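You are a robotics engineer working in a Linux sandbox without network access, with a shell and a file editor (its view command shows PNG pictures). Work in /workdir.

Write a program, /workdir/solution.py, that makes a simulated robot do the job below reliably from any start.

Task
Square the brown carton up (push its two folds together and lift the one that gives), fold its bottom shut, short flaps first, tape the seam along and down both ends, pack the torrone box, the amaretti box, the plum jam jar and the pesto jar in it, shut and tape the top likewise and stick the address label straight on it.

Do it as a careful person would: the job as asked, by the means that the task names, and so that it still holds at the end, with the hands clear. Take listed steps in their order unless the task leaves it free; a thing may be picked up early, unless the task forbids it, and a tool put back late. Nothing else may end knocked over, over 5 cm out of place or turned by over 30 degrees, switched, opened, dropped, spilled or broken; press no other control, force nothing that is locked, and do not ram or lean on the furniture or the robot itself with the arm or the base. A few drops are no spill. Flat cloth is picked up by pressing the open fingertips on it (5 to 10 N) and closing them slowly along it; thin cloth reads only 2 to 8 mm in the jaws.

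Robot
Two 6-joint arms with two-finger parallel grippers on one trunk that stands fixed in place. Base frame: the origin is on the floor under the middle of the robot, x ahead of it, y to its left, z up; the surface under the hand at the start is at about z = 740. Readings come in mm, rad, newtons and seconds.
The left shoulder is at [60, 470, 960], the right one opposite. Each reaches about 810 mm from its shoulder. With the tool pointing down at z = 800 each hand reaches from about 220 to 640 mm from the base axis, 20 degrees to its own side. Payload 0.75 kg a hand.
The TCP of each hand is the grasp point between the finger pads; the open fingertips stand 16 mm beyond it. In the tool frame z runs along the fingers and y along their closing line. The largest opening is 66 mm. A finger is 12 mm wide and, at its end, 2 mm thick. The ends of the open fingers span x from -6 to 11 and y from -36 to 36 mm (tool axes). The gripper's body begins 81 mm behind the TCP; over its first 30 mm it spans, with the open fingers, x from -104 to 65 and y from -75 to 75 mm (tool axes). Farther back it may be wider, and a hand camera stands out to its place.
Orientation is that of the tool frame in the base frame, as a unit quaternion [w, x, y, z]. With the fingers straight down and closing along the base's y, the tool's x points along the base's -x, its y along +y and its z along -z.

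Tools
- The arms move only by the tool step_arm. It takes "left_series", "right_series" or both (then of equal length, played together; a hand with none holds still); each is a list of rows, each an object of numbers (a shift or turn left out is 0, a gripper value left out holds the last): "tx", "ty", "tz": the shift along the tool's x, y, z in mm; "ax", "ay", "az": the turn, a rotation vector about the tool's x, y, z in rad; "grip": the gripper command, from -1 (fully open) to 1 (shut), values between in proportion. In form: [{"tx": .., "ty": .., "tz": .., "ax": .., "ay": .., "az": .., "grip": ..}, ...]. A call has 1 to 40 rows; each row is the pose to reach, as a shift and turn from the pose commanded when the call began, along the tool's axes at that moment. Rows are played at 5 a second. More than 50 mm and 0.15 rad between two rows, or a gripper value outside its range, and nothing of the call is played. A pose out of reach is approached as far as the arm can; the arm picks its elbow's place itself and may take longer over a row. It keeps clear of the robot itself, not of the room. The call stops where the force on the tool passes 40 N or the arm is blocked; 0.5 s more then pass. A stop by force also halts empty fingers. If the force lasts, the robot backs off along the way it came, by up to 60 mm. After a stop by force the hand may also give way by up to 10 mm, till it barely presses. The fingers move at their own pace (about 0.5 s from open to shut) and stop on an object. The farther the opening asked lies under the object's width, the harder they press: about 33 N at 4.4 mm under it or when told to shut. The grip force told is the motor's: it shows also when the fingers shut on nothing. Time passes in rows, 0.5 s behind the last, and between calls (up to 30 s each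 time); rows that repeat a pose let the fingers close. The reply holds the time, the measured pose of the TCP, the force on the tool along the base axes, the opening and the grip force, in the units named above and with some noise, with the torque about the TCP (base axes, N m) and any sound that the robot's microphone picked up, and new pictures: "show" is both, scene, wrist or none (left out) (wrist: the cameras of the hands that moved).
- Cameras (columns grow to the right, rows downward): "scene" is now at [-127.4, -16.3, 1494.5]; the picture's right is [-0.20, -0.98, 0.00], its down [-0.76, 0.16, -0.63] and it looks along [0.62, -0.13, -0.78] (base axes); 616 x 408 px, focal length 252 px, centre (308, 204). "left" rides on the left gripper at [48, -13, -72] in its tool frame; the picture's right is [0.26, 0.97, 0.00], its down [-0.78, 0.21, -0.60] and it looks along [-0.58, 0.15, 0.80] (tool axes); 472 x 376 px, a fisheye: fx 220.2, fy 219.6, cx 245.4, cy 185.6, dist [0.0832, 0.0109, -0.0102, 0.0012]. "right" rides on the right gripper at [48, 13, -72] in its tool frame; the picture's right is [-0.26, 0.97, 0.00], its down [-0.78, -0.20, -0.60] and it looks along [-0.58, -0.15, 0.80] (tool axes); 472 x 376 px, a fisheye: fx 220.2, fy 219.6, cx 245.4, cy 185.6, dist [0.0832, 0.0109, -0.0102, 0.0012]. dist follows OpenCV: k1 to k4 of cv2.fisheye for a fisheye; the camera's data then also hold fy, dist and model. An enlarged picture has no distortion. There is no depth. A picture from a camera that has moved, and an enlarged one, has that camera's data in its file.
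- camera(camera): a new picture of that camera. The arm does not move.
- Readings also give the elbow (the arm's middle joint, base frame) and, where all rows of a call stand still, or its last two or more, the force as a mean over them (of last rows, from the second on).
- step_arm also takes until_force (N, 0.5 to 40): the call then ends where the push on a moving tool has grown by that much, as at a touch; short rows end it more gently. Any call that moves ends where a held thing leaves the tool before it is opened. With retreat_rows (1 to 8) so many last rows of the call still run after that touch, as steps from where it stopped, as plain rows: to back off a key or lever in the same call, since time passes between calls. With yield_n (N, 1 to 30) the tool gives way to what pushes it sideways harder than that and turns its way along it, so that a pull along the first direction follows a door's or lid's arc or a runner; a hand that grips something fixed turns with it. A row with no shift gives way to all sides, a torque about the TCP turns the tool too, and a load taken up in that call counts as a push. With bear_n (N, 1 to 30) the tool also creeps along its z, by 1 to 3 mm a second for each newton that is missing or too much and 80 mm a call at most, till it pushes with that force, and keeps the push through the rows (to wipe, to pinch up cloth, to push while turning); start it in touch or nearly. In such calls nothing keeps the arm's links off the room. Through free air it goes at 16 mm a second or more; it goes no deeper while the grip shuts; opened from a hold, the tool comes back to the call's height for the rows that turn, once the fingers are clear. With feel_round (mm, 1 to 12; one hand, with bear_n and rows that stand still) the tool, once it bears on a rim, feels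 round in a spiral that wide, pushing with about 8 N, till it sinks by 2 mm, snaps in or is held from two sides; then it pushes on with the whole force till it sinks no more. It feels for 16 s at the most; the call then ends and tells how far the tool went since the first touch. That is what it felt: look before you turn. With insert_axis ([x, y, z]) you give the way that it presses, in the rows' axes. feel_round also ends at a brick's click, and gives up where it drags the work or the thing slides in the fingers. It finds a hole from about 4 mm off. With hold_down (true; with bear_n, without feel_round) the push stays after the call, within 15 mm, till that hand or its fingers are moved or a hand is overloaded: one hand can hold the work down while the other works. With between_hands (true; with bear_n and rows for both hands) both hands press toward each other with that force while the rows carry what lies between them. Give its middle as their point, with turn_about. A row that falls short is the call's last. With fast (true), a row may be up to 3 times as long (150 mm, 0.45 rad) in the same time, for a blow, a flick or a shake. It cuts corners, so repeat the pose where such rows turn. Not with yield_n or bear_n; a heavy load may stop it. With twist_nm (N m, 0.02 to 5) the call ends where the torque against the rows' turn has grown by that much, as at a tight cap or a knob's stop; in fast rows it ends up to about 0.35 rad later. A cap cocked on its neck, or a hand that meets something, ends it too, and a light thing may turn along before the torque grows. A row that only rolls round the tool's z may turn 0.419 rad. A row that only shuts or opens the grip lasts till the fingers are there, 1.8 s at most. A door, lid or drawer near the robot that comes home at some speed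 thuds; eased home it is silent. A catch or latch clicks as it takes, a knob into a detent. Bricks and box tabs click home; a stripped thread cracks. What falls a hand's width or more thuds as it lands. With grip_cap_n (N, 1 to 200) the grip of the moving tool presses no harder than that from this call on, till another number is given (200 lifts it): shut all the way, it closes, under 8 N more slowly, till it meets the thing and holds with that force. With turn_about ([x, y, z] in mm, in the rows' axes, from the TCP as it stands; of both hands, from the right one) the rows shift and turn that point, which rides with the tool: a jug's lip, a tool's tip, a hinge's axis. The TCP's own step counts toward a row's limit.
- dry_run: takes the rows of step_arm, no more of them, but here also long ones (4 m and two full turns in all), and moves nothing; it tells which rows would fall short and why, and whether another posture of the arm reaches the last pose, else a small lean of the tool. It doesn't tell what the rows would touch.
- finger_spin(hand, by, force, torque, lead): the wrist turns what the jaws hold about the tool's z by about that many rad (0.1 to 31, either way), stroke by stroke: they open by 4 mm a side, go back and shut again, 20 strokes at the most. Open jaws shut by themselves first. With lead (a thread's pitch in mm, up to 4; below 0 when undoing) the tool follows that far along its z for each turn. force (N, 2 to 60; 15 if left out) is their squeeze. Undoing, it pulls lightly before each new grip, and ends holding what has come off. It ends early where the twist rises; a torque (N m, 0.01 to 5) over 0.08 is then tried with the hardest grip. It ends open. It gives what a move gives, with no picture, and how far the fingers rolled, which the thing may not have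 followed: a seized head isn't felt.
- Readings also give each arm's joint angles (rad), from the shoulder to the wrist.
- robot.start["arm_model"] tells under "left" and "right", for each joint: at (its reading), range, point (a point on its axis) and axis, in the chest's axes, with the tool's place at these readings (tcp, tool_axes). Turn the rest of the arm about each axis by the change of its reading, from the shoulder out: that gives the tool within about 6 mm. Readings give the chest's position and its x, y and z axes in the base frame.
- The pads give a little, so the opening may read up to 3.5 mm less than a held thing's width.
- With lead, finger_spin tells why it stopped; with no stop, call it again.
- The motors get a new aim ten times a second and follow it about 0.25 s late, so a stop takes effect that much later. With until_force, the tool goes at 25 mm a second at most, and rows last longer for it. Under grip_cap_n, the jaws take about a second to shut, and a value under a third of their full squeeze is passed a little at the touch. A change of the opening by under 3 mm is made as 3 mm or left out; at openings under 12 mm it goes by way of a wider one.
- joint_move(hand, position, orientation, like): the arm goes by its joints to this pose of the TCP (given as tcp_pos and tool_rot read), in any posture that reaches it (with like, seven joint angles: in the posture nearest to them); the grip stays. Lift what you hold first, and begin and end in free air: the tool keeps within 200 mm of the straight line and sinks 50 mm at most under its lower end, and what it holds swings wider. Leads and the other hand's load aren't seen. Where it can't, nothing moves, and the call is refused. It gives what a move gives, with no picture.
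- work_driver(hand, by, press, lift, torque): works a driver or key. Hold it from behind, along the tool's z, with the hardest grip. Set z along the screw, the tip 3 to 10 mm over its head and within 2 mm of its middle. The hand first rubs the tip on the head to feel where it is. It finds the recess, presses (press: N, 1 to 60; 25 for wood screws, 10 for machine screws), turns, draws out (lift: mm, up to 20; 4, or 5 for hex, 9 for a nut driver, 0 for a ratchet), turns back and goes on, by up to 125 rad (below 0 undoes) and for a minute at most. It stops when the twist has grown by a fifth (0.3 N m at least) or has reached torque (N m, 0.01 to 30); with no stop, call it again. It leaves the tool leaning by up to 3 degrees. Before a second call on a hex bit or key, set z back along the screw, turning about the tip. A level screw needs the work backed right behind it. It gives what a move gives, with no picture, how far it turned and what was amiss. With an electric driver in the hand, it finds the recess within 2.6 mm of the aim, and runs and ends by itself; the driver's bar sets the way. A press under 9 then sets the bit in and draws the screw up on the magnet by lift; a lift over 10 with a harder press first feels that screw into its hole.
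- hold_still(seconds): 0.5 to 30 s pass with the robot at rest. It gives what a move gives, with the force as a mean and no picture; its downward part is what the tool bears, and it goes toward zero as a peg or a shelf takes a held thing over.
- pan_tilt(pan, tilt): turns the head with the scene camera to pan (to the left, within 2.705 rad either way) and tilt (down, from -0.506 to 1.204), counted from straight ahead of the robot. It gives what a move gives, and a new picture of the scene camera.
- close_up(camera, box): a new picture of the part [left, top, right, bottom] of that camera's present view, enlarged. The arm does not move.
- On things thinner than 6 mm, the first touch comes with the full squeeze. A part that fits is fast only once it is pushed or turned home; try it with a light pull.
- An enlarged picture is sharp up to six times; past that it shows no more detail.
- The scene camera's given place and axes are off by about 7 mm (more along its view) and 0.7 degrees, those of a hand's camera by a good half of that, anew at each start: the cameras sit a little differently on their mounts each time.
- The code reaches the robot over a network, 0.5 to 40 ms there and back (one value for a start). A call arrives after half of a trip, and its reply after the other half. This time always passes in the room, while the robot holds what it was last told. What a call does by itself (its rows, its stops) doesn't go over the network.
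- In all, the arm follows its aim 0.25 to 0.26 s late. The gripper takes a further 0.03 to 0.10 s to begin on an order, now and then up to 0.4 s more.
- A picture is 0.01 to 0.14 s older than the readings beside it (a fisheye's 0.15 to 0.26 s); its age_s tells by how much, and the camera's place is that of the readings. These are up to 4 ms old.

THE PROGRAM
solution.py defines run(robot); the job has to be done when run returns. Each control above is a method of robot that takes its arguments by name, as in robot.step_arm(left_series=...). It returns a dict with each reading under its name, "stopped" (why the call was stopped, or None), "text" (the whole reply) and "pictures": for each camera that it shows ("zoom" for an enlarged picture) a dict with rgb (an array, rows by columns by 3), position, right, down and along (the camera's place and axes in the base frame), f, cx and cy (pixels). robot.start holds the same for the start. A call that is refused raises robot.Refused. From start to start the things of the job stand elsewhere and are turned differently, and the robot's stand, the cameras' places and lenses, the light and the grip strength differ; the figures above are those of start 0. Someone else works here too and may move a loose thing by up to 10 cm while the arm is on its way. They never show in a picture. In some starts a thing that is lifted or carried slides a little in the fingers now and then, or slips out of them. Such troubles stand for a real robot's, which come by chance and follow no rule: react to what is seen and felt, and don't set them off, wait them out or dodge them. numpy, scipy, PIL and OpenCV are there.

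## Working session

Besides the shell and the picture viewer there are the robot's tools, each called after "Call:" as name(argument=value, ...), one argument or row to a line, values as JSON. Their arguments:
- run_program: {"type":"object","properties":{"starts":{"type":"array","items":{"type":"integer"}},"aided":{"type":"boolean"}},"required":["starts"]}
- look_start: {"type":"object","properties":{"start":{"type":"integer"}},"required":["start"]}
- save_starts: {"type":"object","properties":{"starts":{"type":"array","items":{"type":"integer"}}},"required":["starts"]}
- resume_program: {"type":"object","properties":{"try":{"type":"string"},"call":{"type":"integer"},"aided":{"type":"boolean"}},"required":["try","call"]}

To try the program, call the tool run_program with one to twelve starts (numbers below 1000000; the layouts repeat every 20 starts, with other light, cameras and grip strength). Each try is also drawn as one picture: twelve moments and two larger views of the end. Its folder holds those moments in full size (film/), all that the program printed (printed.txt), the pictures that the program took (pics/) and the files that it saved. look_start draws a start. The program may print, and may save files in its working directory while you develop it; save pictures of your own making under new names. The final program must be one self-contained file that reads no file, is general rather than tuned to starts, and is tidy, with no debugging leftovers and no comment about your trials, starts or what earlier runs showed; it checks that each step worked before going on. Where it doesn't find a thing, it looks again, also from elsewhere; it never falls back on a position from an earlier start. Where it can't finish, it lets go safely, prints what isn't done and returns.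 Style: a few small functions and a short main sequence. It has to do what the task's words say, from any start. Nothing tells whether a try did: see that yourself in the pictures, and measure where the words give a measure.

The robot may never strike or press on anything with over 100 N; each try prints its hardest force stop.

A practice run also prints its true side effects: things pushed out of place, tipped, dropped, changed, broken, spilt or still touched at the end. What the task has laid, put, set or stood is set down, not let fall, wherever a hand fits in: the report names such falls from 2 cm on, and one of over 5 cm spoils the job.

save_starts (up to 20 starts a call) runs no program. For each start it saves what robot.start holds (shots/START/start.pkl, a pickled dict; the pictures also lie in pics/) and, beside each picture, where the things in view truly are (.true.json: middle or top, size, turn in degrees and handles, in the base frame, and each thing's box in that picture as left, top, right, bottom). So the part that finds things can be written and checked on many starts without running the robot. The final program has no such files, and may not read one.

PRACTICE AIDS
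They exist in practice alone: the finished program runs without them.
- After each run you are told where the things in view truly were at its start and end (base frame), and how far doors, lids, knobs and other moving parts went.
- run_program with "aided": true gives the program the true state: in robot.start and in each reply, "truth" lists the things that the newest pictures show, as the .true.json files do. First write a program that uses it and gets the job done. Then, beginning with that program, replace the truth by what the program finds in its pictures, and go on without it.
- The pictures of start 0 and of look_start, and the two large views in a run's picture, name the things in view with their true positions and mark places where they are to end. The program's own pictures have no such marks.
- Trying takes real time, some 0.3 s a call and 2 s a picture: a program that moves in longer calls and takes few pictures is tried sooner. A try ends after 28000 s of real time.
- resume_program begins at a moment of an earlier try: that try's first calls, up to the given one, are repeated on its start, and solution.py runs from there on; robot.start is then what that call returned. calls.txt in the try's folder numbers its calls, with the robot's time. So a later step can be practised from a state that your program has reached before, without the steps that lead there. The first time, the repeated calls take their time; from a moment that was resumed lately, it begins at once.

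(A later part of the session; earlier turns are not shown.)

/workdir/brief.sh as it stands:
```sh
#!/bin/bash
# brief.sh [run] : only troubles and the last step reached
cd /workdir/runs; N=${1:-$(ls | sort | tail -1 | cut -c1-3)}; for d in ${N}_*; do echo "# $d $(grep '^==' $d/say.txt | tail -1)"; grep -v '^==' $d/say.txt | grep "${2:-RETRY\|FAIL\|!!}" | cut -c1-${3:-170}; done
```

Call:
run_program(
  starts=[204,212,213,214,215,216,217,218,219,220,221,222],
)

```text
start 204: the program ran to its end; ended at 1416 s after 1056 calls; force stops 0; side effects: none; picture: runs/098_start204/film.png
truly, at the start (base frame, mm): brown carton middle [345.0, -70.0, 742.0], turned -90.0 degrees; torrone box middle [310.0, 145.0, 755.0], turned -89.0 degrees; brown carton inside top [295.0, -70.0, 823.0], turned -90.0 degrees; amaretti box middle [393.0, 140.0, 758.0], turned -89.0 degrees; plum jam jar middle [227.0, 105.0, 770.0], turned -90.0 degrees; pesto jar middle [364.0, 256.0, 770.0], turned -9.0 degrees; address label middle [505.0, 140.0, 815.0], turned -90.0 degrees; brown carton left bottom flap middle [253.0, -35.0, 748.0], turned to 0.0 degrees (shut 90.0, open 0.0); brown carton front bottom flap middle [249.0, -70.0, 742.0], turned to 0.0 degrees (shut 90.0, open 0.0); brown carton left wall middle [345.0, -35.0, 748.0], turned to 2.0 degrees (shut 90.0, open 0.0); brown carton back bottom flap middle [249.0, -230.0, 751.0], turned to 0.0 degrees (shut 90.0, open 0.0); brown carton back wall middle [345.0, -230.0, 751.0], turned to 178.0 degrees (shut 90.0, open 0.0); brown carton left top flap middle [437.0, -35.0, 748.0], turned to 0.0 degrees (shut 90.0, open 0.0); brown carton front top flap middle [441.0, -70.0, 742.0], turned to 0.0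 degrees (shut 90.0, open 0.0); label feeder middle [531.0, 140.0, 777.0], turned -90.0 degrees; brown carton back top flap middle [441.0, -230.0, 751.0], turned to 0.0 degrees (shut 90.0, open 0.0)
truly, at the end (base frame, mm): brown carton middle [404.0, -151.0, 797.0], turned -57.0 degrees; address label middle [374.0, -179.0, 855.0], turned -147.0 degrees; red tape gun middle [369.0, -446.0, 769.0], turned 9.0 degrees; brown carton right top flap middle [377.0, -263.0, 848.0], turned to 92.2 degrees (shut 90.0, open 0.0); brown carton right wall middle [400.0, -296.0, 797.0], turned to 87.7 degrees (shut 90.0, open 0.0); brown carton back top flap middle [304.0, -223.0, 853.0], turned to 90.2 degrees (shut 90.0, open 0.0); brown carton front top flap middle [370.0, -173.0, 853.0], turned to 90.3 degrees (shut 90.0, open 0.0); brown carton back wall middle [270.0, -245.0, 797.0], turned to 92.3 degrees (shut 90.0, open 0.0); brown carton left top flap middle [297.0, -133.0, 849.0], turned to 90.0 degrees (shut 90.0, open 0.0); label feeder middle [531.0, 140.0, 777.0], turned -90.0 degrees
truly, parts that move: brown carton left bottom flap turns from 90 (shut) to 0 (open) degrees: 0 at the start, 0 to 166.2 on the way, 89.7 at the end; brown carton front bottom flap turns from 90 (shut) to 0 (open) degrees: 0 at the start, 0 to 90.6 on the way, 90 at the end; brown carton left wall turns from 90 (shut) to 0 (open) degrees: 2 at the start, 2 to 135 on the way, 87.7 at the end; brown carton back bottom flap turns from 90 (shut) to 0 (open) degrees: 0 at the start, 0 to 90.5 on the way, 90 at the end; brown carton back wall turns from 90 (shut) to 0 (open) degrees: 178 at the start, 45 to 178 on the way, 92.3 at the end; brown carton left top flap turns from 90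 (shut) to 0 (open) degrees: 0 at the start, -110.2 to 143.6 on the way, 90 at the end; brown carton front top flap turns from 90 (shut) to 0 (open) degrees: 0 at the start, -108.9 to 90.3 on the way, 90.3 at the end; brown carton back top flap turns from 90 (shut) to 0 (open) degrees: 0 at the start, -103.3 to 90.4 on the way, 90.2 at the end

start 212: the program ran to its end; ended at 1249 s after 912 calls; force stops 0; side effects: none; picture: runs/098_start212/film.png
truly, at the start (base frame, mm): brown carton middle [422.0, -136.0, 742.0], turned -68.0 degrees; torrone box middle [420.0, 95.0, 755.0], turned -84.0 degrees; brown carton inside top [376.0, -154.0, 823.0], turned -68.0 degrees; amaretti box middle [507.0, 107.0, 758.0], turned -74.0 degrees; plum jam jar middle [306.0, 66.0, 770.0], turned -82.0 degrees; pesto jar middle [366.0, 247.0, 770.0], turned -75.0 degrees; address label middle [626.0, 69.0, 815.0], turned -89.0 degrees; brown carton left bottom flap middle [323.0, -138.0, 748.0], turned to 0.0 degrees (shut 90.0, open 0.0); brown carton front bottom flap middle [333.0, -172.0, 742.0], turned to 0.0 degrees (shut 90.0, open 0.0); brown carton left wall middle [409.0, -103.0, 748.0], turned to 2.0 degrees (shut 90.0, open 0.0); brown carton left top flap middle [494.0, -68.0, 748.0], turned to 0.0 degrees (shut 90.0, open 0.0); brown carton back bottom flap middle [393.0, -320.0, 751.0], turned to 0.0 degrees (shut 90.0, open 0.0); brown carton front top flap middle [511.0, -99.0, 742.0], turned to 0.0 degrees (shut 90.0, open 0.0); brown carton back wall middle [483.0, -284.0, 751.0], turned to 178.0 degrees (shut 90.0, open 0.0); brown carton back top flap middle [572.0, -247.0, 751.0], turned to 0.0 degrees (shut 90.0, open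 0.0)
truly, at the end (base frame, mm): brown carton middle [433.0, -152.0, 797.0], turned -58.0 degrees; address label middle [403.0, -179.0, 855.0], turned -148.0 degrees; red tape gun middle [444.0, -508.0, 769.0], turned 15.0 degrees; brown carton right top flap middle [405.0, -263.0, 848.0], turned to 92.2 degrees (shut 90.0, open 0.0); brown carton right wall middle [428.0, -297.0, 797.0], turned to 87.7 degrees (shut 90.0, open 0.0); brown carton back top flap middle [332.0, -223.0, 853.0], turned to 90.2 degrees (shut 90.0, open 0.0); brown carton back wall middle [298.0, -244.0, 797.0], turned to 92.3 degrees (shut 90.0, open 0.0); brown carton front top flap middle [398.0, -174.0, 853.0], turned to 90.3 degrees (shut 90.0, open 0.0); brown carton left top flap middle [326.0, -133.0, 849.0], turned to 90.0 degrees (shut 90.0, open 0.0)
truly, parts that move: brown carton left bottom flap turns from 90 (shut) to 0 (open) degrees: 0 at the start, 0 to 162.3 on the way, 89.7 at the end; brown carton front bottom flap turns from 90 (shut) to 0 (open) degrees: 0 at the start, 0 to 90.5 on the way, 90 at the end; brown carton left wall turns from 90 (shut) to 0 (open) degrees: 2 at the start, 2 to 135 on the way, 87.7 at the end; brown carton left top flap turns from 90 (shut) to 0 (open) degrees: 0 at the start, -108.7 to 143.6 on the way, 90 at the end; brown carton back bottom flap turns from 90 (shut) to 0 (open) degrees: 0 at the start, 0 to 90.6 on the way, 90 at the end; brown carton front top flap turns from 90 (shut) to 0 (open) degrees: 0 at the start, -105.4 to 90.3 on the way, 90.3 at the end; brown carton back wall turns from 90 (shut) to 0 (open) degrees: 178 at the start, 45 to 178 on the way, 92.3 at the end; brown carton back top flap turns from 90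 (shut) to 0 (open) degrees: 0 at the start, -105.9 to 90.4 on the way, 90.2 at the end

start 213: the program ran to its end; ended at 1284 s after 937 calls; force stops 0; side effects: none; picture: runs/098_start213/film.png
truly, at the start (base frame, mm): brown carton middle [339.0, -158.0, 742.0], turned -62.0 degrees; torrone box middle [405.0, 184.0, 755.0], turned 159.0 degrees; brown carton inside top [295.0, -181.0, 823.0], turned -62.0 degrees; amaretti box middle [462.0, 64.0, 758.0], turned -50.0 degrees; plum jam jar middle [272.0, 34.0, 770.0], turned -87.0 degrees; pesto jar middle [263.0, 126.0, 770.0], turned -68.0 degrees; address label middle [577.0, 69.0, 815.0], turned -84.0 degrees; brown carton left wall middle [322.0, -127.0, 748.0], turned to 2.0 degrees (shut 90.0, open 0.0); brown carton left bottom flap middle [241.0, -170.0, 748.0], turned to 0.0 degrees (shut 90.0, open 0.0); brown carton front bottom flap middle [254.0, -203.0, 742.0], turned to 0.0 degrees (shut 90.0, open 0.0); brown carton left top flap middle [404.0, -83.0, 748.0], turned to 0.0 degrees (shut 90.0, open 0.0); brown carton front top flap middle [424.0, -112.0, 742.0], turned to 0.0 degrees (shut 90.0, open 0.0); brown carton back wall middle [414.0, -299.0, 751.0], turned to 178.0 degrees (shut 90.0, open 0.0); brown carton back bottom flap middle [329.0, -344.0, 751.0], turned to 0.0 degrees (shut 90.0, open 0.0); brown carton back top flap middle [499.0, -254.0, 751.0], turned to 0.0 degrees (shut 90.0, open 0.0); label feeder middle [603.0, 72.0, 777.0], turned -84.0 degrees
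truly, at the end (base frame, mm): brown carton middle [403.0, -152.0, 797.0], turned -58.0 degrees; address label middle [371.0, -177.0, 855.0], turned -149.0 degrees; red tape gun middle [416.0, -513.0, 769.0], turned 28.0 degrees; brown carton right top flap middle [374.0, -263.0, 848.0], turned to 92.2 degrees (shut 90.0, open 0.0); brown carton right wall middle [397.0, -297.0, 797.0], turned to 87.7 degrees (shut 90.0, open 0.0); brown carton back top flap middle [302.0, -222.0, 853.0], turned to 90.2 degrees (shut 90.0, open 0.0); brown carton front top flap middle [369.0, -173.0, 853.0], turned to 90.3 degrees (shut 90.0, open 0.0); brown carton back wall middle [268.0, -243.0, 797.0], turned to 92.3 degrees (shut 90.0, open 0.0); brown carton left top flap middle [296.0, -132.0, 849.0], turned to 90.0 degrees (shut 90.0, open 0.0)
truly, parts that move: brown carton left wall turns from 90 (shut) to 0 (open) degrees: 2 at the start, 2 to 135 on the way, 87.7 at the end; brown carton left bottom flap turns from 90 (shut) to 0 (open) degrees: 0 at the start, 0 to 163.5 on the way, 89.7 at the end; brown carton front bottom flap turns from 90 (shut) to 0 (open) degrees: 0 at the start, 0 to 90.5 on the way, 90 at the end; brown carton left top flap turns from 90 (shut) to 0 (open) degrees: 0 at the start, -108.8 to 143.5 on the way, 90 at the end; brown carton front top flap turns from 90 (shut) to 0 (open) degrees: 0 at the start, -106.6 to 90.3 on the way, 90.3 at the end; brown carton back wall turns from 90 (shut) to 0 (open) degrees: 178 at the start, 45 to 178 on the way, 92.3 at the end; brown carton back bottom flap turns from 90 (shut) to 0 (open) degrees: 0 at the start, 0 to 90.6 on the way, 90 at the end; brown carton back top flap turns from 90 (shut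) to 0 (open) degrees: 0 at the start, -103.5 to 90.4 on the way, 90.2 at the end

start 214: the program ran to its end; ended at 1300 s after 947 calls; force stops 0; side effects: none; picture: runs/098_start214/film.png
truly, at the start (base frame, mm): brown carton middle [395.0, -20.0, 742.0], turned -90.0 degrees; torrone box middle [360.0, 195.0, 755.0], turned -89.0 degrees; brown carton inside top [345.0, -20.0, 823.0], turned -90.0 degrees; amaretti box middle [443.0, 190.0, 758.0], turned -89.0 degrees; plum jam jar middle [271.0, 140.0, 770.0], turned -75.0 degrees; pesto jar middle [370.0, 320.0, 770.0], turned 120.0 degrees; address label middle [555.0, 190.0, 815.0], turned -90.0 degrees; brown carton left bottom flap middle [303.0, 15.0, 748.0], turned to 0.0 degrees (shut 90.0, open 0.0); brown carton left wall middle [395.0, 15.0, 748.0], turned to 2.0 degrees (shut 90.0, open 0.0); brown carton front bottom flap middle [299.0, -20.0, 742.0], turned to 0.0 degrees (shut 90.0, open 0.0); brown carton back bottom flap middle [299.0, -180.0, 751.0], turned to 0.0 degrees (shut 90.0, open 0.0); brown carton back wall middle [395.0, -180.0, 751.0], turned to 178.0 degrees (shut 90.0, open 0.0); brown carton left top flap middle [487.0, 15.0, 748.0], turned to 0.0 degrees (shut 90.0, open 0.0); brown carton front top flap middle [491.0, -20.0, 742.0], turned to 0.0 degrees (shut 90.0, open 0.0); brown carton back top flap middle [491.0, -180.0, 751.0], turned to 0.0 degrees (shut 90.0, open 0.0); label feeder middle [581.0, 190.0, 777.0], turned -90.0 degrees
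truly, at the end (base frame, mm): brown carton middle [410.0, 22.0, 797.0], turned -88.0 degrees; address label middle [373.0, 13.0, 855.0], turned -178.0 degrees; red tape gun middle [420.0, -395.0, 769.0], turned 9.0 degrees; label feeder middle [581.0, 190.0, 777.0], turned -90.0 degrees; brown carton left top flap middle [328.0, 93.0, 849.0], turned to 90.0 degrees (shut 90.0, open 0.0); brown carton right wall middle [332.0, -100.0, 797.0], turned to 87.6 degrees (shut 90.0, open 0.0)
truly, parts that move: brown carton left bottom flap turns from 90 (shut) to 0 (open) degrees: 0 at the start, 0 to 164.8 on the way, 89.7 at the end; brown carton left wall turns from 90 (shut) to 0 (open) degrees: 2 at the start, 2 to 135 on the way, 87.6 at the end; brown carton front bottom flap turns from 90 (shut) to 0 (open) degrees: 0 at the start, 0 to 90.5 on the way, 90 at the end; brown carton back bottom flap turns from 90 (shut) to 0 (open) degrees: 0 at the start, 0 to 90.5 on the way, 90 at the end; brown carton back wall turns from 90 (shut) to 0 (open) degrees: 178 at the start, 45 to 178 on the way, 92.4 at the end; brown carton left top flap turns from 90 (shut) to 0 (open) degrees: 0 at the start, -109.9 to 143.8 on the way, 90 at the end; brown carton front top flap turns from 90 (shut) to 0 (open) degrees: 0 at the start, -106.6 to 90.3 on the way, 90.3 at the end; brown carton back top flap turns from 90 (shut) to 0 (open) degrees: 0 at the start, -103.5 to 90.3 on the way, 90.1 at the end

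start 215: the program ran to its end; ended at 1220 s after 877 calls; force stops 0; side effects: none; picture: runs/098_start215/film.png
truly, at the start (base frame, mm): brown carton middle [424.0, -119.0, 742.0], turned -94.0 degrees; torrone box middle [618.0, 194.0, 755.0], turned -11.0 degrees; brown carton inside top [374.0, -116.0, 823.0], turned -94.0 degrees; amaretti box middle [468.0, 130.0, 758.0], turned -84.0 degrees; plum jam jar middle [358.0, 101.0, 770.0], turned -87.0 degrees; pesto jar middle [365.0, 257.0, 770.0], turned -32.0 degrees; address label middle [592.0, 60.0, 815.0], turned -103.0 degrees; brown carton left bottom flap middle [334.0, -78.0, 748.0], turned to 0.0 degrees (shut 90.0, open 0.0); brown carton front bottom flap middle [328.0, -112.0, 742.0], turned to 0.0 degrees (shut 90.0, open 0.0); brown carton left wall middle [426.0, -84.0, 748.0], turned to 2.0 degrees (shut 90.0, open 0.0); brown carton back bottom flap middle [316.0, -272.0, 751.0], turned to 0.0 degrees (shut 90.0, open 0.0); label feeder middle [617.0, 55.0, 777.0], turned -103.0 degrees; brown carton back wall middle [412.0, -279.0, 751.0], turned to 178.0 degrees (shut 90.0, open 0.0); brown carton left top flap middle [519.0, -91.0, 748.0], turned to 0.0 degrees (shut 90.0, open 0.0); brown carton front top flap middle [520.0, -126.0, 742.0], turned to 0.0 degrees (shut 90.0, open 0.0)
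truly, at the end (base frame, mm): brown carton middle [434.0, -152.0, 797.0], turned -56.0 degrees; address label middle [407.0, -177.0, 855.0], turned -146.0 degrees; brown carton right top flap middle [409.0, -264.0, 848.0], turned to 92.1 degrees (shut 90.0, open 0.0); red tape gun middle [452.0, -468.0, 769.0], turned 9.0 degrees; brown carton right wall middle [433.0, -297.0, 797.0], turned to 87.7 degrees (shut 90.0, open 0.0); brown carton back top flap middle [335.0, -225.0, 853.0], turned to 90.3 degrees (shut 90.0, open 0.0); brown carton back wall middle [301.0, -248.0, 797.0], turned to 92.3 degrees (shut 90.0, open 0.0); brown carton front top flap middle [400.0, -174.0, 853.0], turned to 90.3 degrees (shut 90.0, open 0.0); brown carton left top flap middle [326.0, -136.0, 849.0], turned to 90.0 degrees (shut 90.0, open 0.0)
truly, parts that move: brown carton left bottom flap turns from 90 (shut) to 0 (open) degrees: 0 at the start, 0 to 166.7 on the way, 89.7 at the end; brown carton front bottom flap turns from 90 (shut) to 0 (open) degrees: 0 at the start, 0 to 90.6 on the way, 90 at the end; brown carton left wall turns from 90 (shut) to 0 (open) degrees: 2 at the start, 2 to 135 on the way, 87.7 at the end; brown carton back bottom flap turns from 90 (shut) to 0 (open) degrees: 0 at the start, 0 to 90.6 on the way, 90 at the end; brown carton back wall turns from 90 (shut) to 0 (open) degrees: 178 at the start, 45 to 178 on the way, 92.3 at the end; brown carton left top flap turns from 90 (shut) to 0 (open) degrees: 0 at the start, -110.8 to 143.4 on the way, 90 at the end; brown carton front top flap turns from 90 (shut) to 0 (open) degrees: 0 at the start, -106.1 to 90.3 on the way, 90.3 at the end; brown carton back top flap turns from 90 (shut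) to 0 (open) degrees: 0 at the start, -107.2 to 90.4 on the way, 90.3 at the end

start 216: the program ran to its end; ended at 1226 s after 896 calls; force stops 0; side effects: none; picture: runs/098_start216/film.png
truly, at the start (base frame, mm): brown carton middle [302.0, -201.0, 742.0], turned -97.0 degrees; torrone box middle [310.0, 45.0, 755.0], turned -89.0 degrees; brown carton inside top [253.0, -195.0, 823.0], turned -97.0 degrees; amaretti box middle [407.0, 106.0, 758.0], turned 63.0 degrees; plum jam jar middle [231.0, 5.0, 770.0], turned -101.0 degrees; pesto jar middle [238.0, 104.0, 770.0], turned -76.0 degrees; address label middle [556.0, 41.0, 815.0], turned -79.0 degrees; brown carton back top flap middle [378.0, -371.0, 751.0], turned to 0.0 degrees (shut 90.0, open 0.0); brown carton back wall middle [282.0, -359.0, 751.0], turned to 178.0 degrees (shut 90.0, open 0.0); brown carton front top flap middle [398.0, -213.0, 742.0], turned to 0.0 degrees (shut 90.0, open 0.0); red tape gun middle [390.0, -578.0, 769.0], turned 22.0 degrees; brown carton left top flap middle [398.0, -177.0, 748.0], turned to 0.0 degrees (shut 90.0, open 0.0); brown carton left wall middle [306.0, -166.0, 748.0], turned to 2.0 degrees (shut 90.0, open 0.0); brown carton back bottom flap middle [187.0, -347.0, 751.0], turned to 0.0 degrees (shut 90.0, open 0.0); leaflet middle [716.0, -300.0, 873.0], turned -94.0 degrees; label feeder middle [581.0, 46.0, 777.0], turned -79.0 degrees
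truly, at the end (base frame, mm): brown carton middle [406.0, -155.0, 797.0], turned -56.0 degrees; address label middle [381.0, -184.0, 855.0], turned -146.0 degrees; brown carton right top flap middle [380.0, -267.0, 848.0], turned to 92.2 degrees (shut 90.0, open 0.0); red tape gun middle [394.0, -578.0, 769.0], turned 21.0 degrees; brown carton right wall middle [404.0, -300.0, 797.0], turned to 87.9 degrees (shut 90.0, open 0.0); brown carton back top flap middle [306.0, -228.0, 853.0], turned to 90.2 degrees (shut 90.0, open 0.0); brown carton front top flap middle [372.0, -178.0, 853.0], turned to 90.3 degrees (shut 90.0, open 0.0); brown carton back wall middle [272.0, -250.0, 797.0], turned to 92.1 degrees (shut 90.0, open 0.0); brown carton left top flap middle [298.0, -139.0, 849.0], turned to 90.0 degrees (shut 90.0, open 0.0); leaflet middle [716.0, -300.0, 873.0], turned -94.0 degrees
truly, parts that move: brown carton back top flap turns from 90 (shut) to 0 (open) degrees: 0 at the start, -103.5 to 90.3 on the way, 90.2 at the end; brown carton back wall turns from 90 (shut) to 0 (open) degrees: 178 at the start, 45 to 178 on the way, 92.1 at the end; brown carton front top flap turns from 90 (shut) to 0 (open) degrees: 0 at the start, -103.2 to 90.3 on the way, 90.3 at the end; brown carton left top flap turns from 90 (shut) to 0 (open) degrees: 0 at the start, -107 to 143.6 on the way, 90 at the end; brown carton left wall turns from 90 (shut) to 0 (open) degrees: 2 at the start, 2 to 135 on the way, 87.9 at the end; brown carton back bottom flap turns from 90 (shut) to 0 (open) degrees: 0 at the start, -0.2 to 90.6 on the way, 90 at the end; brown carton front bottom flap turns from 90 (shut) to 0 (open) degrees: 0 at the start, -0.1 to 90.4 on the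 way, 90 at the end; brown carton left bottom flap turns from 90 (shut) to 0 (open) degrees: 0 at the start, 0 to 156.8 on the way, 89.7 at the end

start 217: the program ran to its end; ended at 1259 s after 910 calls; force stops 0; side effects: none; picture: runs/098_start217/film.png
truly, at the start (base frame, mm): brown carton middle [345.0, -170.0, 742.0], turned -90.0 degrees; torrone box middle [310.0, 45.0, 755.0], turned -89.0 degrees; brown carton inside top [295.0, -170.0, 823.0], turned -90.0 degrees; amaretti box middle [393.0, 40.0, 758.0], turned -89.0 degrees; plum jam jar middle [223.0, 106.0, 770.0], turned 140.0 degrees; pesto jar middle [308.0, 180.0, 770.0], turned 1.0 degrees; address label middle [505.0, 40.0, 815.0], turned -90.0 degrees; brown carton back top flap middle [441.0, -330.0, 751.0], turned to 0.0 degrees (shut 90.0, open 0.0); brown carton back wall middle [345.0, -330.0, 751.0], turned to 178.0 degrees (shut 90.0, open 0.0); brown carton front top flap middle [441.0, -170.0, 742.0], turned to 0.0 degrees (shut 90.0, open 0.0); brown carton left top flap middle [437.0, -135.0, 748.0], turned to 0.0 degrees (shut 90.0, open 0.0); label feeder middle [531.0, 40.0, 777.0], turned -90.0 degrees; brown carton left wall middle [345.0, -135.0, 748.0], turned to 2.0 degrees (shut 90.0, open 0.0); brown carton back bottom flap middle [249.0, -330.0, 751.0], turned to 0.0 degrees (shut 90.0, open 0.0); red tape gun middle [369.0, -546.0, 769.0], turned 10.0 degrees; brown carton front bottom flap middle [249.0, -170.0, 742.0], turned to 0.0 degrees (shut 90.0, open 0.0)
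truly, at the end (base frame, mm): brown carton middle [406.0, -151.0, 797.0], turned -56.0 degrees; address label middle [376.0, -177.0, 855.0], turned -146.0 degrees; red tape gun middle [369.0, -546.0, 769.0], turned 9.0 degrees; brown carton right top flap middle [381.0, -263.0, 848.0], turned to 92.3 degrees (shut 90.0, open 0.0); brown carton right wall middle [405.0, -296.0, 797.0], turned to 87.6 degrees (shut 90.0, open 0.0); brown carton back top flap middle [307.0, -225.0, 853.0], turned to 90.0 degrees (shut 90.0, open 0.0); brown carton front top flap middle [372.0, -174.0, 853.0], turned to 90.3 degrees (shut 90.0, open 0.0); brown carton back wall middle [274.0, -247.0, 797.0], turned to 92.4 degrees (shut 90.0, open 0.0); brown carton left top flap middle [299.0, -135.0, 849.0], turned to 90.0 degrees (shut 90.0, open 0.0)
truly, parts that move: brown carton back top flap turns from 90 (shut) to 0 (open) degrees: 0 at the start, -103.5 to 90.3 on the way, 90 at the end; brown carton back wall turns from 90 (shut) to 0 (open) degrees: 178 at the start, 45 to 178 on the way, 92.4 at the end; brown carton front top flap turns from 90 (shut) to 0 (open) degrees: 0 at the start, -105.2 to 90.3 on the way, 90.3 at the end; brown carton left top flap turns from 90 (shut) to 0 (open) degrees: 0 at the start, -108.2 to 143.7 on the way, 90 at the end; brown carton left wall turns from 90 (shut) to 0 (open) degrees: 2 at the start, 2 to 135 on the way, 87.6 at the end; brown carton back bottom flap turns from 90 (shut) to 0 (open) degrees: 0 at the start, 0 to 90.6 on the way, 90 at the end; brown carton front bottom flap turns from 90 (shut) to 0 (open) degrees: 0 at the start, 0 to 90.5 on the way, 90 at the end; brown carton left bottom flap turns from 90 (shut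) to 0 (open) degrees: 0 at the start, 0 to 163.8 on the way, 89.7 at the end

start 218: the program ran to its end; ended at 984 s after 719 calls; force stops 0; side effects: none; picture: runs/098_start218/film.png
truly, at the start (base frame, mm): brown carton middle [390.0, -112.0, 742.0], turned -67.0 degrees; torrone box middle [409.0, 245.0, 755.0], turned -95.0 degrees; brown carton inside top [345.0, -131.0, 823.0], turned -67.0 degrees; amaretti box middle [524.0, 227.0, 758.0], turned -80.0 degrees; plum jam jar middle [527.0, 104.0, 770.0], turned 20.0 degrees; pesto jar middle [354.0, 94.0, 770.0], turned -74.0 degrees; address label middle [615.0, 177.0, 815.0], turned -96.0 degrees; brown carton left bottom flap middle [292.0, -116.0, 748.0], turned to 0.0 degrees (shut 90.0, open 0.0); brown carton front bottom flap middle [302.0, -149.0, 742.0], turned to 0.0 degrees (shut 90.0, open 0.0); brown carton left wall middle [377.0, -79.0, 748.0], turned to 2.0 degrees (shut 90.0, open 0.0); brown carton left top flap middle [462.0, -43.0, 748.0], turned to 0.0 degrees (shut 90.0, open 0.0); brown carton front top flap middle [479.0, -74.0, 742.0], turned to 0.0 degrees (shut 90.0, open 0.0); brown carton back bottom flap middle [364.0, -297.0, 751.0], turned to 0.0 degrees (shut 90.0, open 0.0); brown carton back wall middle [453.0, -259.0, 751.0], turned to 178.0 degrees (shut 90.0, open 0.0); label feeder middle [641.0, 175.0, 777.0], turned -96.0 degrees; brown carton back top flap middle [542.0, -221.0, 751.0], turned to 0.0 degrees (shut 90.0, open 0.0)
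truly, at the end (base frame, mm): brown carton middle [429.0, 28.0, 797.0], turned -88.0 degrees; torrone box middle [344.0, -59.0, 763.0], turned -178.0 degrees; brown carton inside top [348.0, 25.0, 748.0], turned -88.0 degrees; amaretti box middle [277.0, 459.0, 758.0], turned 90.0 degrees; plum jam jar middle [367.0, 462.0, 770.0], turned 21.0 degrees; pesto jar middle [459.0, 459.0, 770.0], turned -50.0 degrees; address label middle [615.0, 177.0, 815.0], turned -96.0 degrees; red tape gun middle [496.0, -553.0, 769.0], turned 15.0 degrees; brown carton left top flap middle [340.0, 175.0, 866.0], turned to -65.8 degrees (shut 90.0, open 0.0); brown carton right top flap middle [355.0, -132.0, 866.0], turned to -66.2 degrees (shut 90.0, open 0.0); brown carton left wall middle [343.0, 138.0, 797.0], turned to 87.6 degrees (shut 90.0, open 0.0); brown carton right wall middle [352.0, -95.0, 797.0], turned to 87.6 degrees (shut 90.0, open 0.0)
truly, parts that move: brown carton left bottom flap turns from 90 (shut) to 0 (open) degrees: 0 at the start, 0 to 165.5 on the way, 97.1 at the end; brown carton front bottom flap turns from 90 (shut) to 0 (open) degrees: 0 at the start, 0 to 90.6 on the way, 90.4 at the end; brown carton left wall turns from 90 (shut) to 0 (open) degrees: 2 at the start, 2 to 135 on the way, 87.6 at the end; brown carton left top flap turns from 90 (shut) to 0 (open) degrees: 0 at the start, -110.3 to 0 on the way, -65.8 at the end; brown carton front top flap turns from 90 (shut) to 0 (open) degrees: 0 at the start, -105.4 to 1 on the way, -62.4 at the end; brown carton back bottom flap turns from 90 (shut) to 0 (open) degrees: 0 at the start, 0 to 90.5 on the way, 90.3 at the end; brown carton back wall turns from 90 (shut) to 0 (open) degrees: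 178 at the start, 45 to 178 on the way, 92.4 at the end; brown carton back top flap turns from 90 (shut) to 0 (open) degrees: 0 at the start, -108.4 to 1.8 on the way, -64.5 at the end

start 219: the program ran to its end; ended at 801 s after 579 calls; force stops 0; side effects: none; picture: runs/098_start219/film.png
truly, at the start (base frame, mm): brown carton middle [386.0, -151.0, 742.0], turned -124.0 degrees; torrone box middle [296.0, 94.0, 755.0], turned -91.0 degrees; brown carton inside top [345.0, -124.0, 823.0], turned -124.0 degrees; amaretti box middle [393.0, 90.0, 758.0], turned -89.0 degrees; plum jam jar middle [262.0, 219.0, 770.0], turned -55.0 degrees; pesto jar middle [380.0, 220.0, 770.0], turned -88.0 degrees; address label middle [490.0, 82.0, 815.0], turned -77.0 degrees; brown carton left bottom flap middle [329.0, -71.0, 748.0], turned to 0.0 degrees (shut 90.0, open 0.0); brown carton front bottom flap middle [306.0, -98.0, 742.0], turned to 0.0 degrees (shut 90.0, open 0.0); brown carton left wall middle [405.0, -122.0, 748.0], turned to 2.0 degrees (shut 90.0, open 0.0); brown carton back bottom flap middle [217.0, -231.0, 751.0], turned to 0.0 degrees (shut 90.0, open 0.0); brown carton back wall middle [297.0, -284.0, 751.0], turned to 178.0 degrees (shut 90.0, open 0.0); brown carton left top flap middle [482.0, -174.0, 748.0], turned to 0.0 degrees (shut 90.0, open 0.0); brown carton front top flap middle [466.0, -205.0, 742.0], turned to 0.0 degrees (shut 90.0, open 0.0); label feeder middle [515.0, 88.0, 777.0], turned -77.0 degrees; brown carton back top flap middle [377.0, -338.0, 751.0], turned to 0.0 degrees (shut 90.0, open 0.0)
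truly, at the end (base frame, mm): brown carton middle [430.0, 7.0, 797.0], turned -70.0 degrees; torrone box middle [581.0, 452.0, 755.0], turned 0.0 degrees; brown carton inside top [354.0, -21.0, 748.0], turned -70.0 degrees; amaretti box middle [581.0, 365.0, 758.0], turned 0.0 degrees; plum jam jar middle [448.0, 439.0, 770.0], turned -55.0 degrees; pesto jar middle [357.0, 439.0, 770.0], turned -88.0 degrees; address label middle [490.0, 82.0, 815.0], turned -77.0 degrees; red tape gun middle [433.0, -602.0, 769.0], turned 14.0 degrees; brown carton right top flap middle [394.0, -132.0, 890.0], turned to 2.1 degrees (shut 90.0, open 0.0); brown carton right wall middle [394.0, -134.0, 797.0], turned to 87.6 degrees (shut 90.0, open 0.0); brown carton left top flap middle [315.0, 86.0, 890.0], turned to -0.0 degrees (shut 90.0, open 0.0)
truly, parts that move: brown carton left bottom flap turns from 90 (shut) to 0 (open) degrees: 0 at the start, 0 to 164.3 on the way, 96.4 at the end; brown carton front bottom flap turns from 90 (shut) to 0 (open) degrees: 0 at the start, 0 to 90.5 on the way, 90.4 at the end; brown carton left wall turns from 90 (shut) to 0 (open) degrees: 2 at the start, 2 to 135 on the way, 87.6 at the end; brown carton back bottom flap turns from 90 (shut) to 0 (open) degrees: 0 at the start, 0 to 90.6 on the way, 90.4 at the end; brown carton back wall turns from 90 (shut) to 0 (open) degrees: 178 at the start, 45 to 178 on the way, 92.4 at the end; brown carton left top flap turns from 90 (shut) to 0 (open) degrees: 0 at the start, 0 to 0 on the way, -0 at the end; brown carton front top flap turns from 90 (shut) to 0 (open) degrees: 0 at the start, -49.1 to 1.5 on the way, -21.5 at the end; brown carton back top flap turns from 90 (shut) to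 0 (open) degrees: 0 at the start, -57.7 to 1.4 on the way, -24.8 at the end

start 220: the program ran to its end; ended at 1223 s after 884 calls; force stops 0; side effects: none; picture: runs/098_start220/film.png
truly, at the start (base frame, mm): brown carton middle [357.0, -122.0, 742.0], turned -78.0 degrees; torrone box middle [370.0, 230.0, 755.0], turned 90.0 degrees; brown carton inside top [309.0, -133.0, 823.0], turned -78.0 degrees; amaretti box middle [451.0, 140.0, 758.0], turned 88.0 degrees; plum jam jar middle [285.0, 119.0, 770.0], turned -88.0 degrees; pesto jar middle [268.0, 240.0, 770.0], turned -101.0 degrees; address label middle [580.0, 196.0, 815.0], turned -70.0 degrees; brown carton left bottom flap middle [259.0, -108.0, 748.0], turned to 0.0 degrees (shut 90.0, open 0.0); brown carton left wall middle [350.0, -88.0, 748.0], turned to 2.0 degrees (shut 90.0, open 0.0); brown carton front bottom flap middle [263.0, -143.0, 742.0], turned to 0.0 degrees (shut 90.0, open 0.0); brown carton left top flap middle [440.0, -68.0, 748.0], turned to 0.0 degrees (shut 90.0, open 0.0); brown carton front top flap middle [451.0, -101.0, 742.0], turned to 0.0 degrees (shut 90.0, open 0.0); brown carton back bottom flap middle [297.0, -299.0, 751.0], turned to 0.0 degrees (shut 90.0, open 0.0); brown carton back wall middle [392.0, -278.0, 751.0], turned to 178.0 degrees (shut 90.0, open 0.0); label feeder middle [604.0, 205.0, 777.0], turned -70.0 degrees; brown carton back top flap middle [486.0, -258.0, 751.0], turned to 0.0 degrees (shut 90.0, open 0.0)
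truly, at the end (base frame, mm): brown carton middle [407.0, -154.0, 797.0], turned -57.0 degrees; address label middle [377.0, -182.0, 855.0], turned -147.0 degrees; brown carton right top flap middle [381.0, -266.0, 848.0], turned to 92.2 degrees (shut 90.0, open 0.0); brown carton right wall middle [405.0, -299.0, 797.0], turned to 87.7 degrees (shut 90.0, open 0.0); red tape gun middle [507.0, -445.0, 769.0], turned 15.0 degrees; brown carton back top flap middle [308.0, -226.0, 853.0], turned to 90.2 degrees (shut 90.0, open 0.0); brown carton front top flap middle [373.0, -176.0, 853.0], turned to 90.3 degrees (shut 90.0, open 0.0); brown carton back wall middle [274.0, -249.0, 797.0], turned to 92.3 degrees (shut 90.0, open 0.0); brown carton left top flap middle [300.0, -137.0, 849.0], turned to 90.0 degrees (shut 90.0, open 0.0); label feeder middle [604.0, 205.0, 777.0], turned -70.0 degrees
truly, parts that move: brown carton left bottom flap turns from 90 (shut) to 0 (open) degrees: 0 at the start, 0 to 161.2 on the way, 89.7 at the end; brown carton left wall turns from 90 (shut) to 0 (open) degrees: 2 at the start, 2 to 135 on the way, 87.7 at the end; brown carton front bottom flap turns from 90 (shut) to 0 (open) degrees: 0 at the start, -0.1 to 90.5 on the way, 90 at the end; brown carton left top flap turns from 90 (shut) to 0 (open) degrees: 0 at the start, -107.4 to 143.6 on the way, 90 at the end; brown carton front top flap turns from 90 (shut) to 0 (open) degrees: 0 at the start, -104.3 to 90.3 on the way, 90.3 at the end; brown carton back bottom flap turns from 90 (shut) to 0 (open) degrees: 0 at the start, -0.1 to 90.6 on the way, 90 at the end; brown carton back wall turns from 90 (shut) to 0 (open) degrees: 178 at the start, 45 to 178 on the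 way, 92.3 at the end; brown carton back top flap turns from 90 (shut) to 0 (open) degrees: 0 at the start, -103.4 to 90.4 on the way, 90.2 at the end

start 221: the program ran to its end; ended at 1233 s after 885 calls; force stops 0; side effects: none; picture: runs/098_start221/film.png
truly, at the start (base frame, mm): torrone box middle [485.0, 148.0, 755.0], turned 35.0 degrees; brown carton inside top [419.0, -91.0, 823.0], turned -92.0 degrees; amaretti box middle [477.0, 274.0, 758.0], turned -5.0 degrees; plum jam jar middle [339.0, 110.0, 770.0], turned -73.0 degrees; pesto jar middle [298.0, 189.0, 770.0], turned -90.0 degrees; address label middle [620.0, 188.0, 815.0], turned -74.0 degrees; brown carton left bottom flap middle [377.0, -54.0, 748.0], turned to 0.0 degrees (shut 90.0, open 0.0); brown carton front bottom flap middle [372.0, -89.0, 742.0], turned to 0.0 degrees (shut 90.0, open 0.0); brown carton left wall middle [470.0, -58.0, 748.0], turned to 2.0 degrees (shut 90.0, open 0.0); brown carton back bottom flap middle [365.0, -249.0, 751.0], turned to 0.0 degrees (shut 90.0, open 0.0); brown carton back wall middle [461.0, -253.0, 751.0], turned to 178.0 degrees (shut 90.0, open 0.0); brown carton left top flap middle [562.0, -62.0, 748.0], turned to 0.0 degrees (shut 90.0, open 0.0); brown carton front top flap middle [565.0, -97.0, 742.0], turned to 0.0 degrees (shut 90.0, open 0.0); brown carton back top flap middle [558.0, -257.0, 751.0], turned to 0.0 degrees (shut 90.0, open 0.0); label feeder middle [645.0, 195.0, 777.0], turned -74.0 degrees
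truly, at the end (base frame, mm): brown carton middle [426.0, -29.0, 798.0], turned -64.0 degrees; address label middle [392.0, -51.0, 855.0], turned -154.0 degrees; red tape gun middle [504.0, -559.0, 769.0], turned 17.0 degrees; brown carton right wall middle [405.0, -173.0, 798.0], turned to 87.6 degrees (shut 90.0, open 0.0); brown carton right top flap middle [386.0, -137.0, 848.0], turned to 91.4 degrees (shut 90.0, open 0.0); brown carton back top flap middle [318.0, -89.0, 853.0], turned to 90.3 degrees (shut 90.0, open 0.0)
truly, parts that move: brown carton left bottom flap turns from 90 (shut) to 0 (open) degrees: 0 at the start, 0 to 165.1 on the way, 89.7 at the end; brown carton front bottom flap turns from 90 (shut) to 0 (open) degrees: 0 at the start, 0 to 90.6 on the way, 89.9 at the end; brown carton left wall turns from 90 (shut) to 0 (open) degrees: 2 at the start, 2 to 135 on the way, 87.6 at the end; brown carton back bottom flap turns from 90 (shut) to 0 (open) degrees: 0 at the start, 0 to 90.6 on the way, 89.9 at the end; brown carton back wall turns from 90 (shut) to 0 (open) degrees: 178 at the start, 45 to 178 on the way, 92.4 at the end; brown carton left top flap turns from 90 (shut) to 0 (open) degrees: 0 at the start, -110.4 to 143.8 on the way, 90 at the end; brown carton front top flap turns from 90 (shut) to 0 (open) degrees: 0 at the start, -107.9 to 90.3 on the way, 90.3 at the end; brown carton back top flap turns from 90 (shut) to 0 (open) degrees: 0 at the start, -110.7 to 90.4 on the way, 90.3 at the end

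start 222: the program ran to its end; ended at 1258 s after 902 calls; force stops 0; side effects: none; picture: runs/098_start222/film.png
truly, at the start (base frame, mm): brown carton middle [387.0, -164.0, 742.0], turned -61.0 degrees; torrone box middle [315.0, 50.0, 755.0], turned -90.0 degrees; brown carton inside top [343.0, -187.0, 823.0], turned -61.0 degrees; amaretti box middle [397.0, 77.0, 758.0], turned -88.0 degrees; plum jam jar middle [237.0, -7.0, 770.0], turned 7.0 degrees; pesto jar middle [225.0, 67.0, 770.0], turned -88.0 degrees; address label middle [498.0, 108.0, 815.0], turned -82.0 degrees; label feeder middle [524.0, 111.0, 777.0], turned -82.0 degrees; brown carton back bottom flap middle [379.0, -350.0, 751.0], turned to 0.0 degrees (shut 90.0, open 0.0); brown carton front bottom flap middle [302.0, -210.0, 742.0], turned to 0.0 degrees (shut 90.0, open 0.0); brown carton left bottom flap middle [289.0, -177.0, 748.0], turned to 0.0 degrees (shut 90.0, open 0.0); brown carton back wall middle [464.0, -304.0, 751.0], turned to 178.0 degrees (shut 90.0, open 0.0); brown carton left top flap middle [451.0, -89.0, 748.0], turned to 0.0 degrees (shut 90.0, open 0.0); brown carton left wall middle [370.0, -133.0, 748.0], turned to 2.0 degrees (shut 90.0, open 0.0); brown carton front top flap middle [471.0, -117.0, 742.0], turned to 0.0 degrees (shut 90.0, open 0.0); brown carton back top flap middle [548.0, -258.0, 751.0], turned to 0.0 degrees (shut 90.0, open 0.0)
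truly, at the end (base frame, mm): brown carton middle [405.0, -153.0, 797.0], turned -59.0 degrees; address label middle [375.0, -177.0, 855.0], turned -149.0 degrees; brown carton right top flap middle [375.0, -264.0, 848.0], turned to 92.2 degrees (shut 90.0, open 0.0); red tape gun middle [456.0, -547.0, 769.0], turned 30.0 degrees; brown carton right wall middle [397.0, -298.0, 797.0], turned to 87.7 degrees (shut 90.0, open 0.0); brown carton back top flap middle [303.0, -222.0, 853.0], turned to 90.2 degrees (shut 90.0, open 0.0); brown carton front top flap middle [370.0, -174.0, 853.0], turned to 90.3 degrees (shut 90.0, open 0.0); brown carton back wall middle [268.0, -243.0, 797.0], turned to 92.3 degrees (shut 90.0, open 0.0); brown carton left top flap middle [298.0, -132.0, 849.0], turned to 90.0 degrees (shut 90.0, open 0.0)
truly, parts that move: brown carton back bottom flap turns from 90 (shut) to 0 (open) degrees: 0 at the start, -0.2 to 90.7 on the way, 90 at the end; brown carton front bottom flap turns from 90 (shut) to 0 (open) degrees: 0 at the start, -0.1 to 90.5 on the way, 90 at the end; brown carton left bottom flap turns from 90 (shut) to 0 (open) degrees: 0 at the start, 0 to 162.9 on the way, 89.7 at the end; brown carton back wall turns from 90 (shut) to 0 (open) degrees: 178 at the start, 45 to 178 on the way, 92.3 at the end; brown carton left top flap turns from 90 (shut) to 0 (open) degrees: 0 at the start, -107.5 to 143.6 on the way, 90 at the end; brown carton left wall turns from 90 (shut) to 0 (open) degrees: 2 at the start, 2 to 135 on the way, 87.7 at the end; brown carton front top flap turns from 90 (shut) to 0 (open) degrees: 0 at the start, -105 to 90.3 on the way, 90.3 at the end; brown carton back top flap turns from 90 (shut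) to 0 (open) degrees: 0 at the start, -103.3 to 90.4 on the way, 90.2 at the end
```

```bash
cd /workdir; ./brief.sh 098 "RETRY\|FAIL\|!!\|MISS" 190 | grep -v "held thing left the tool; the"
```

```text
# 098_start204 == 23 call 1056 t 1416 real 3041
   RETRY 140 'the torrone box was moved') set_aside:1745 move_to:1680 carry:1652 take:1635
   RETRY 151 'the torrone box was moved') set_aside:1745 move_to:1680 carry:1652 take:1635
   RETRY 162 'the torrone box was moved') set_aside:1745 move_to:1680 carry:1652 take:1635
   RETRY 173 'the torrone box was moved') set_aside:1745 move_to:1680 carry:1652 take:1635
   RETRY 184 'the torrone box was moved') set_aside:1745 move_to:1680 carry:1652 take:1635
   RETRY 190 'the torrone box was moved') make_room:1842 insist:2214 set_aside:1745 move_to:1680 carry:1652 take:1635
   RETRY 202 'the torrone box was moved') set_aside:1745 move_to:1680 carry:1652 take:1635
   RETRY 213 'the torrone box was moved') set_aside:1745 move_to:1680 carry:1652 take:1635
   RETRY 224 'the torrone box was moved') set_aside:1745 move_to:1680 carry:1652 take:1635
   RETRY 235 'the torrone box was moved') set_aside:1745 move_to:1680 carry:1652 take:1635
   RETRY 246 'the torrone box was moved') set_aside:1745 move_to:1680 carry:1652 take:1635
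   RETRY 252 'the torrone box was moved') make_room:1842 insist:2214 set_aside:1745 move_to:1680 carry:1652 take:1635
# 098_start212 == 23 call 912 t 1249 real 2851
   RETRY 144 'the torrone box was moved') set_aside:1745 move_to:1680 carry:1652 take:1635
# 098_start213 == 23 call 937 t 1284 real 2888
   681 hand pesto j MISS 0.40 [381 422 0 0]  
   RETRY 681 'the pesto jar was moved') pack:1868 carry:1652 take:1635
   689 head pesto j MISS 0.18 [401 447 0 0]  
# 098_start214 == 23 call 947 t 1300 real 2909
   RETRY 143 'the torrone box was moved') set_aside:1745 move_to:1680 carry:1652 take:1635
   RETRY 772 'the tape gun was moved') tape_seam:2061 take_gun:1963 take:1635
# 098_start215 == 23 call 877 t 1220 real 2748
# 098_start216 == 23 call 896 t 1226 real 2805
   173 hand plum ja MISS 0.03 [249 64 0 0]  
   RETRY 173 'the plum jam jar was moved') set_aside:1745 move_to:1680 carry:1652 take:1635
   RETRY 184 'the plum jam jar was moved') set_aside:1745 move_to:1680 carry:1652 take:1635
# 098_start217 == 23 call 910 t 1259 real 2872
   592 hand amarett MISS 0.34 [365 345 12]  
   RETRY 592 'the amaretti box was moved') pack:1868 carry:1652 take:1635
# 098_start218 == 13 call 658 t 911 real 2047
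   140 hand torrone MISS 0.44 [415 278 85]  
   RETRY 140 'the torrone box was moved') set_aside:1745 move_to:1680 carry:1652 take:1635
   RETRY 154 'the torrone box was moved') set_aside:1745 move_to:1680 carry:1652 take:1635
   261 hand amarett MISS 0.12 [505 189 -84]  
   RETRY 261 'the amaretti box did not slide along') set_aside:1744 draw_out:1715
   268 head amarett MISS 0.30 [505 184 -88]  
   304 hand amarett MISS 0.32 [280 455 90]  
   RETRY 304 'the amaretti box is not where it was set down') set_aside:1745 move_to:1682
   664 hand amarett MISS 0.00 [213 437 90]  
   RETRY 664 'the amaretti box was moved') pack:1868 carry:1652 take:1635
   676 hand amarett MISS 0.44 [278 457 90]  
   RETRY 676 'the amaretti box was moved') pack:1868 carry:1652 take:1635
   688 hand amarett MISS 0.07 [228 517 82]  
   RETRY 688 'the amaretti box was moved') pack:1868 carry:1652 take:1635
   700 hand amarett MISS 0.43 [278 457 90]  
   RETRY 700 'the amaretti box was moved') pack:1868 carry:1652 take:1635
   712 hand amarett MISS 0.44 [278 457 90]  
   RETRY 712 'the amaretti box was moved') pack:1868 carry:1652 take:1635
FAIL 14 Trouble('the amaretti box was moved') call 718 @insist:2214 pack:1868 carry:1652 take:1635 check:26
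# 098_start219 == 9 call 511 t 692 real 1602
   RETRY 536 'the flaps spring back') spread_long_flaps:1578 bend:1565
   RETRY 545 'the right arm cannot reach its work') spread_long_flaps:1578 bend:1556 travel:1056
   RETRY 554 'the right arm cannot reach its work') spread_long_flaps:1578 bend:1556 travel:1056
   RETRY 563 'the right arm cannot reach its work') spread_long_flaps:1578 bend:1556 travel:1056
   RETRY 572 'the right arm cannot reach its work') spread_long_flaps:1578 bend:1556 travel:1056
FAIL 10 Trouble('the right arm cannot reach its work') call 578 @insist:2214 spread_long_flaps:1578 bend:1556 travel:1056 check:26
# 098_start220 == 23 call 884 t 1223 real 2799
   141 hand torrone MISS 0.35 [415 242 -86]  
   RETRY 141 'the torrone box was moved') set_aside:1745 move_to:1680 carry:1652 take:1635
# 098_start221 == 21 call 842 t 1185 real 2700
   843 head carton MISS 0.17 [399 -171 21 93 87 89 91 90]  
   RETRY 846 'the label does not lie straight on the carton') g:67 check_label:2162
   RETRY 854 'the label does not lie straight on the carton') g:67 check_label:2162
   RETRY 862 'the label does not lie straight on the carton') g:67 check_label:2162
   RETRY 870 'the label does not lie straight on the carton') g:67 check_label:2162
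   RETRY 878 'the label does not lie straight on the carton') g:67 check_label:2162
FAIL 22 Trouble('the label does not lie straight on the carton') call 884 @insist:2214 g:67 check_label:2162 check:26
# 098_start222 == 23 call 902 t 1258 real 2862
```

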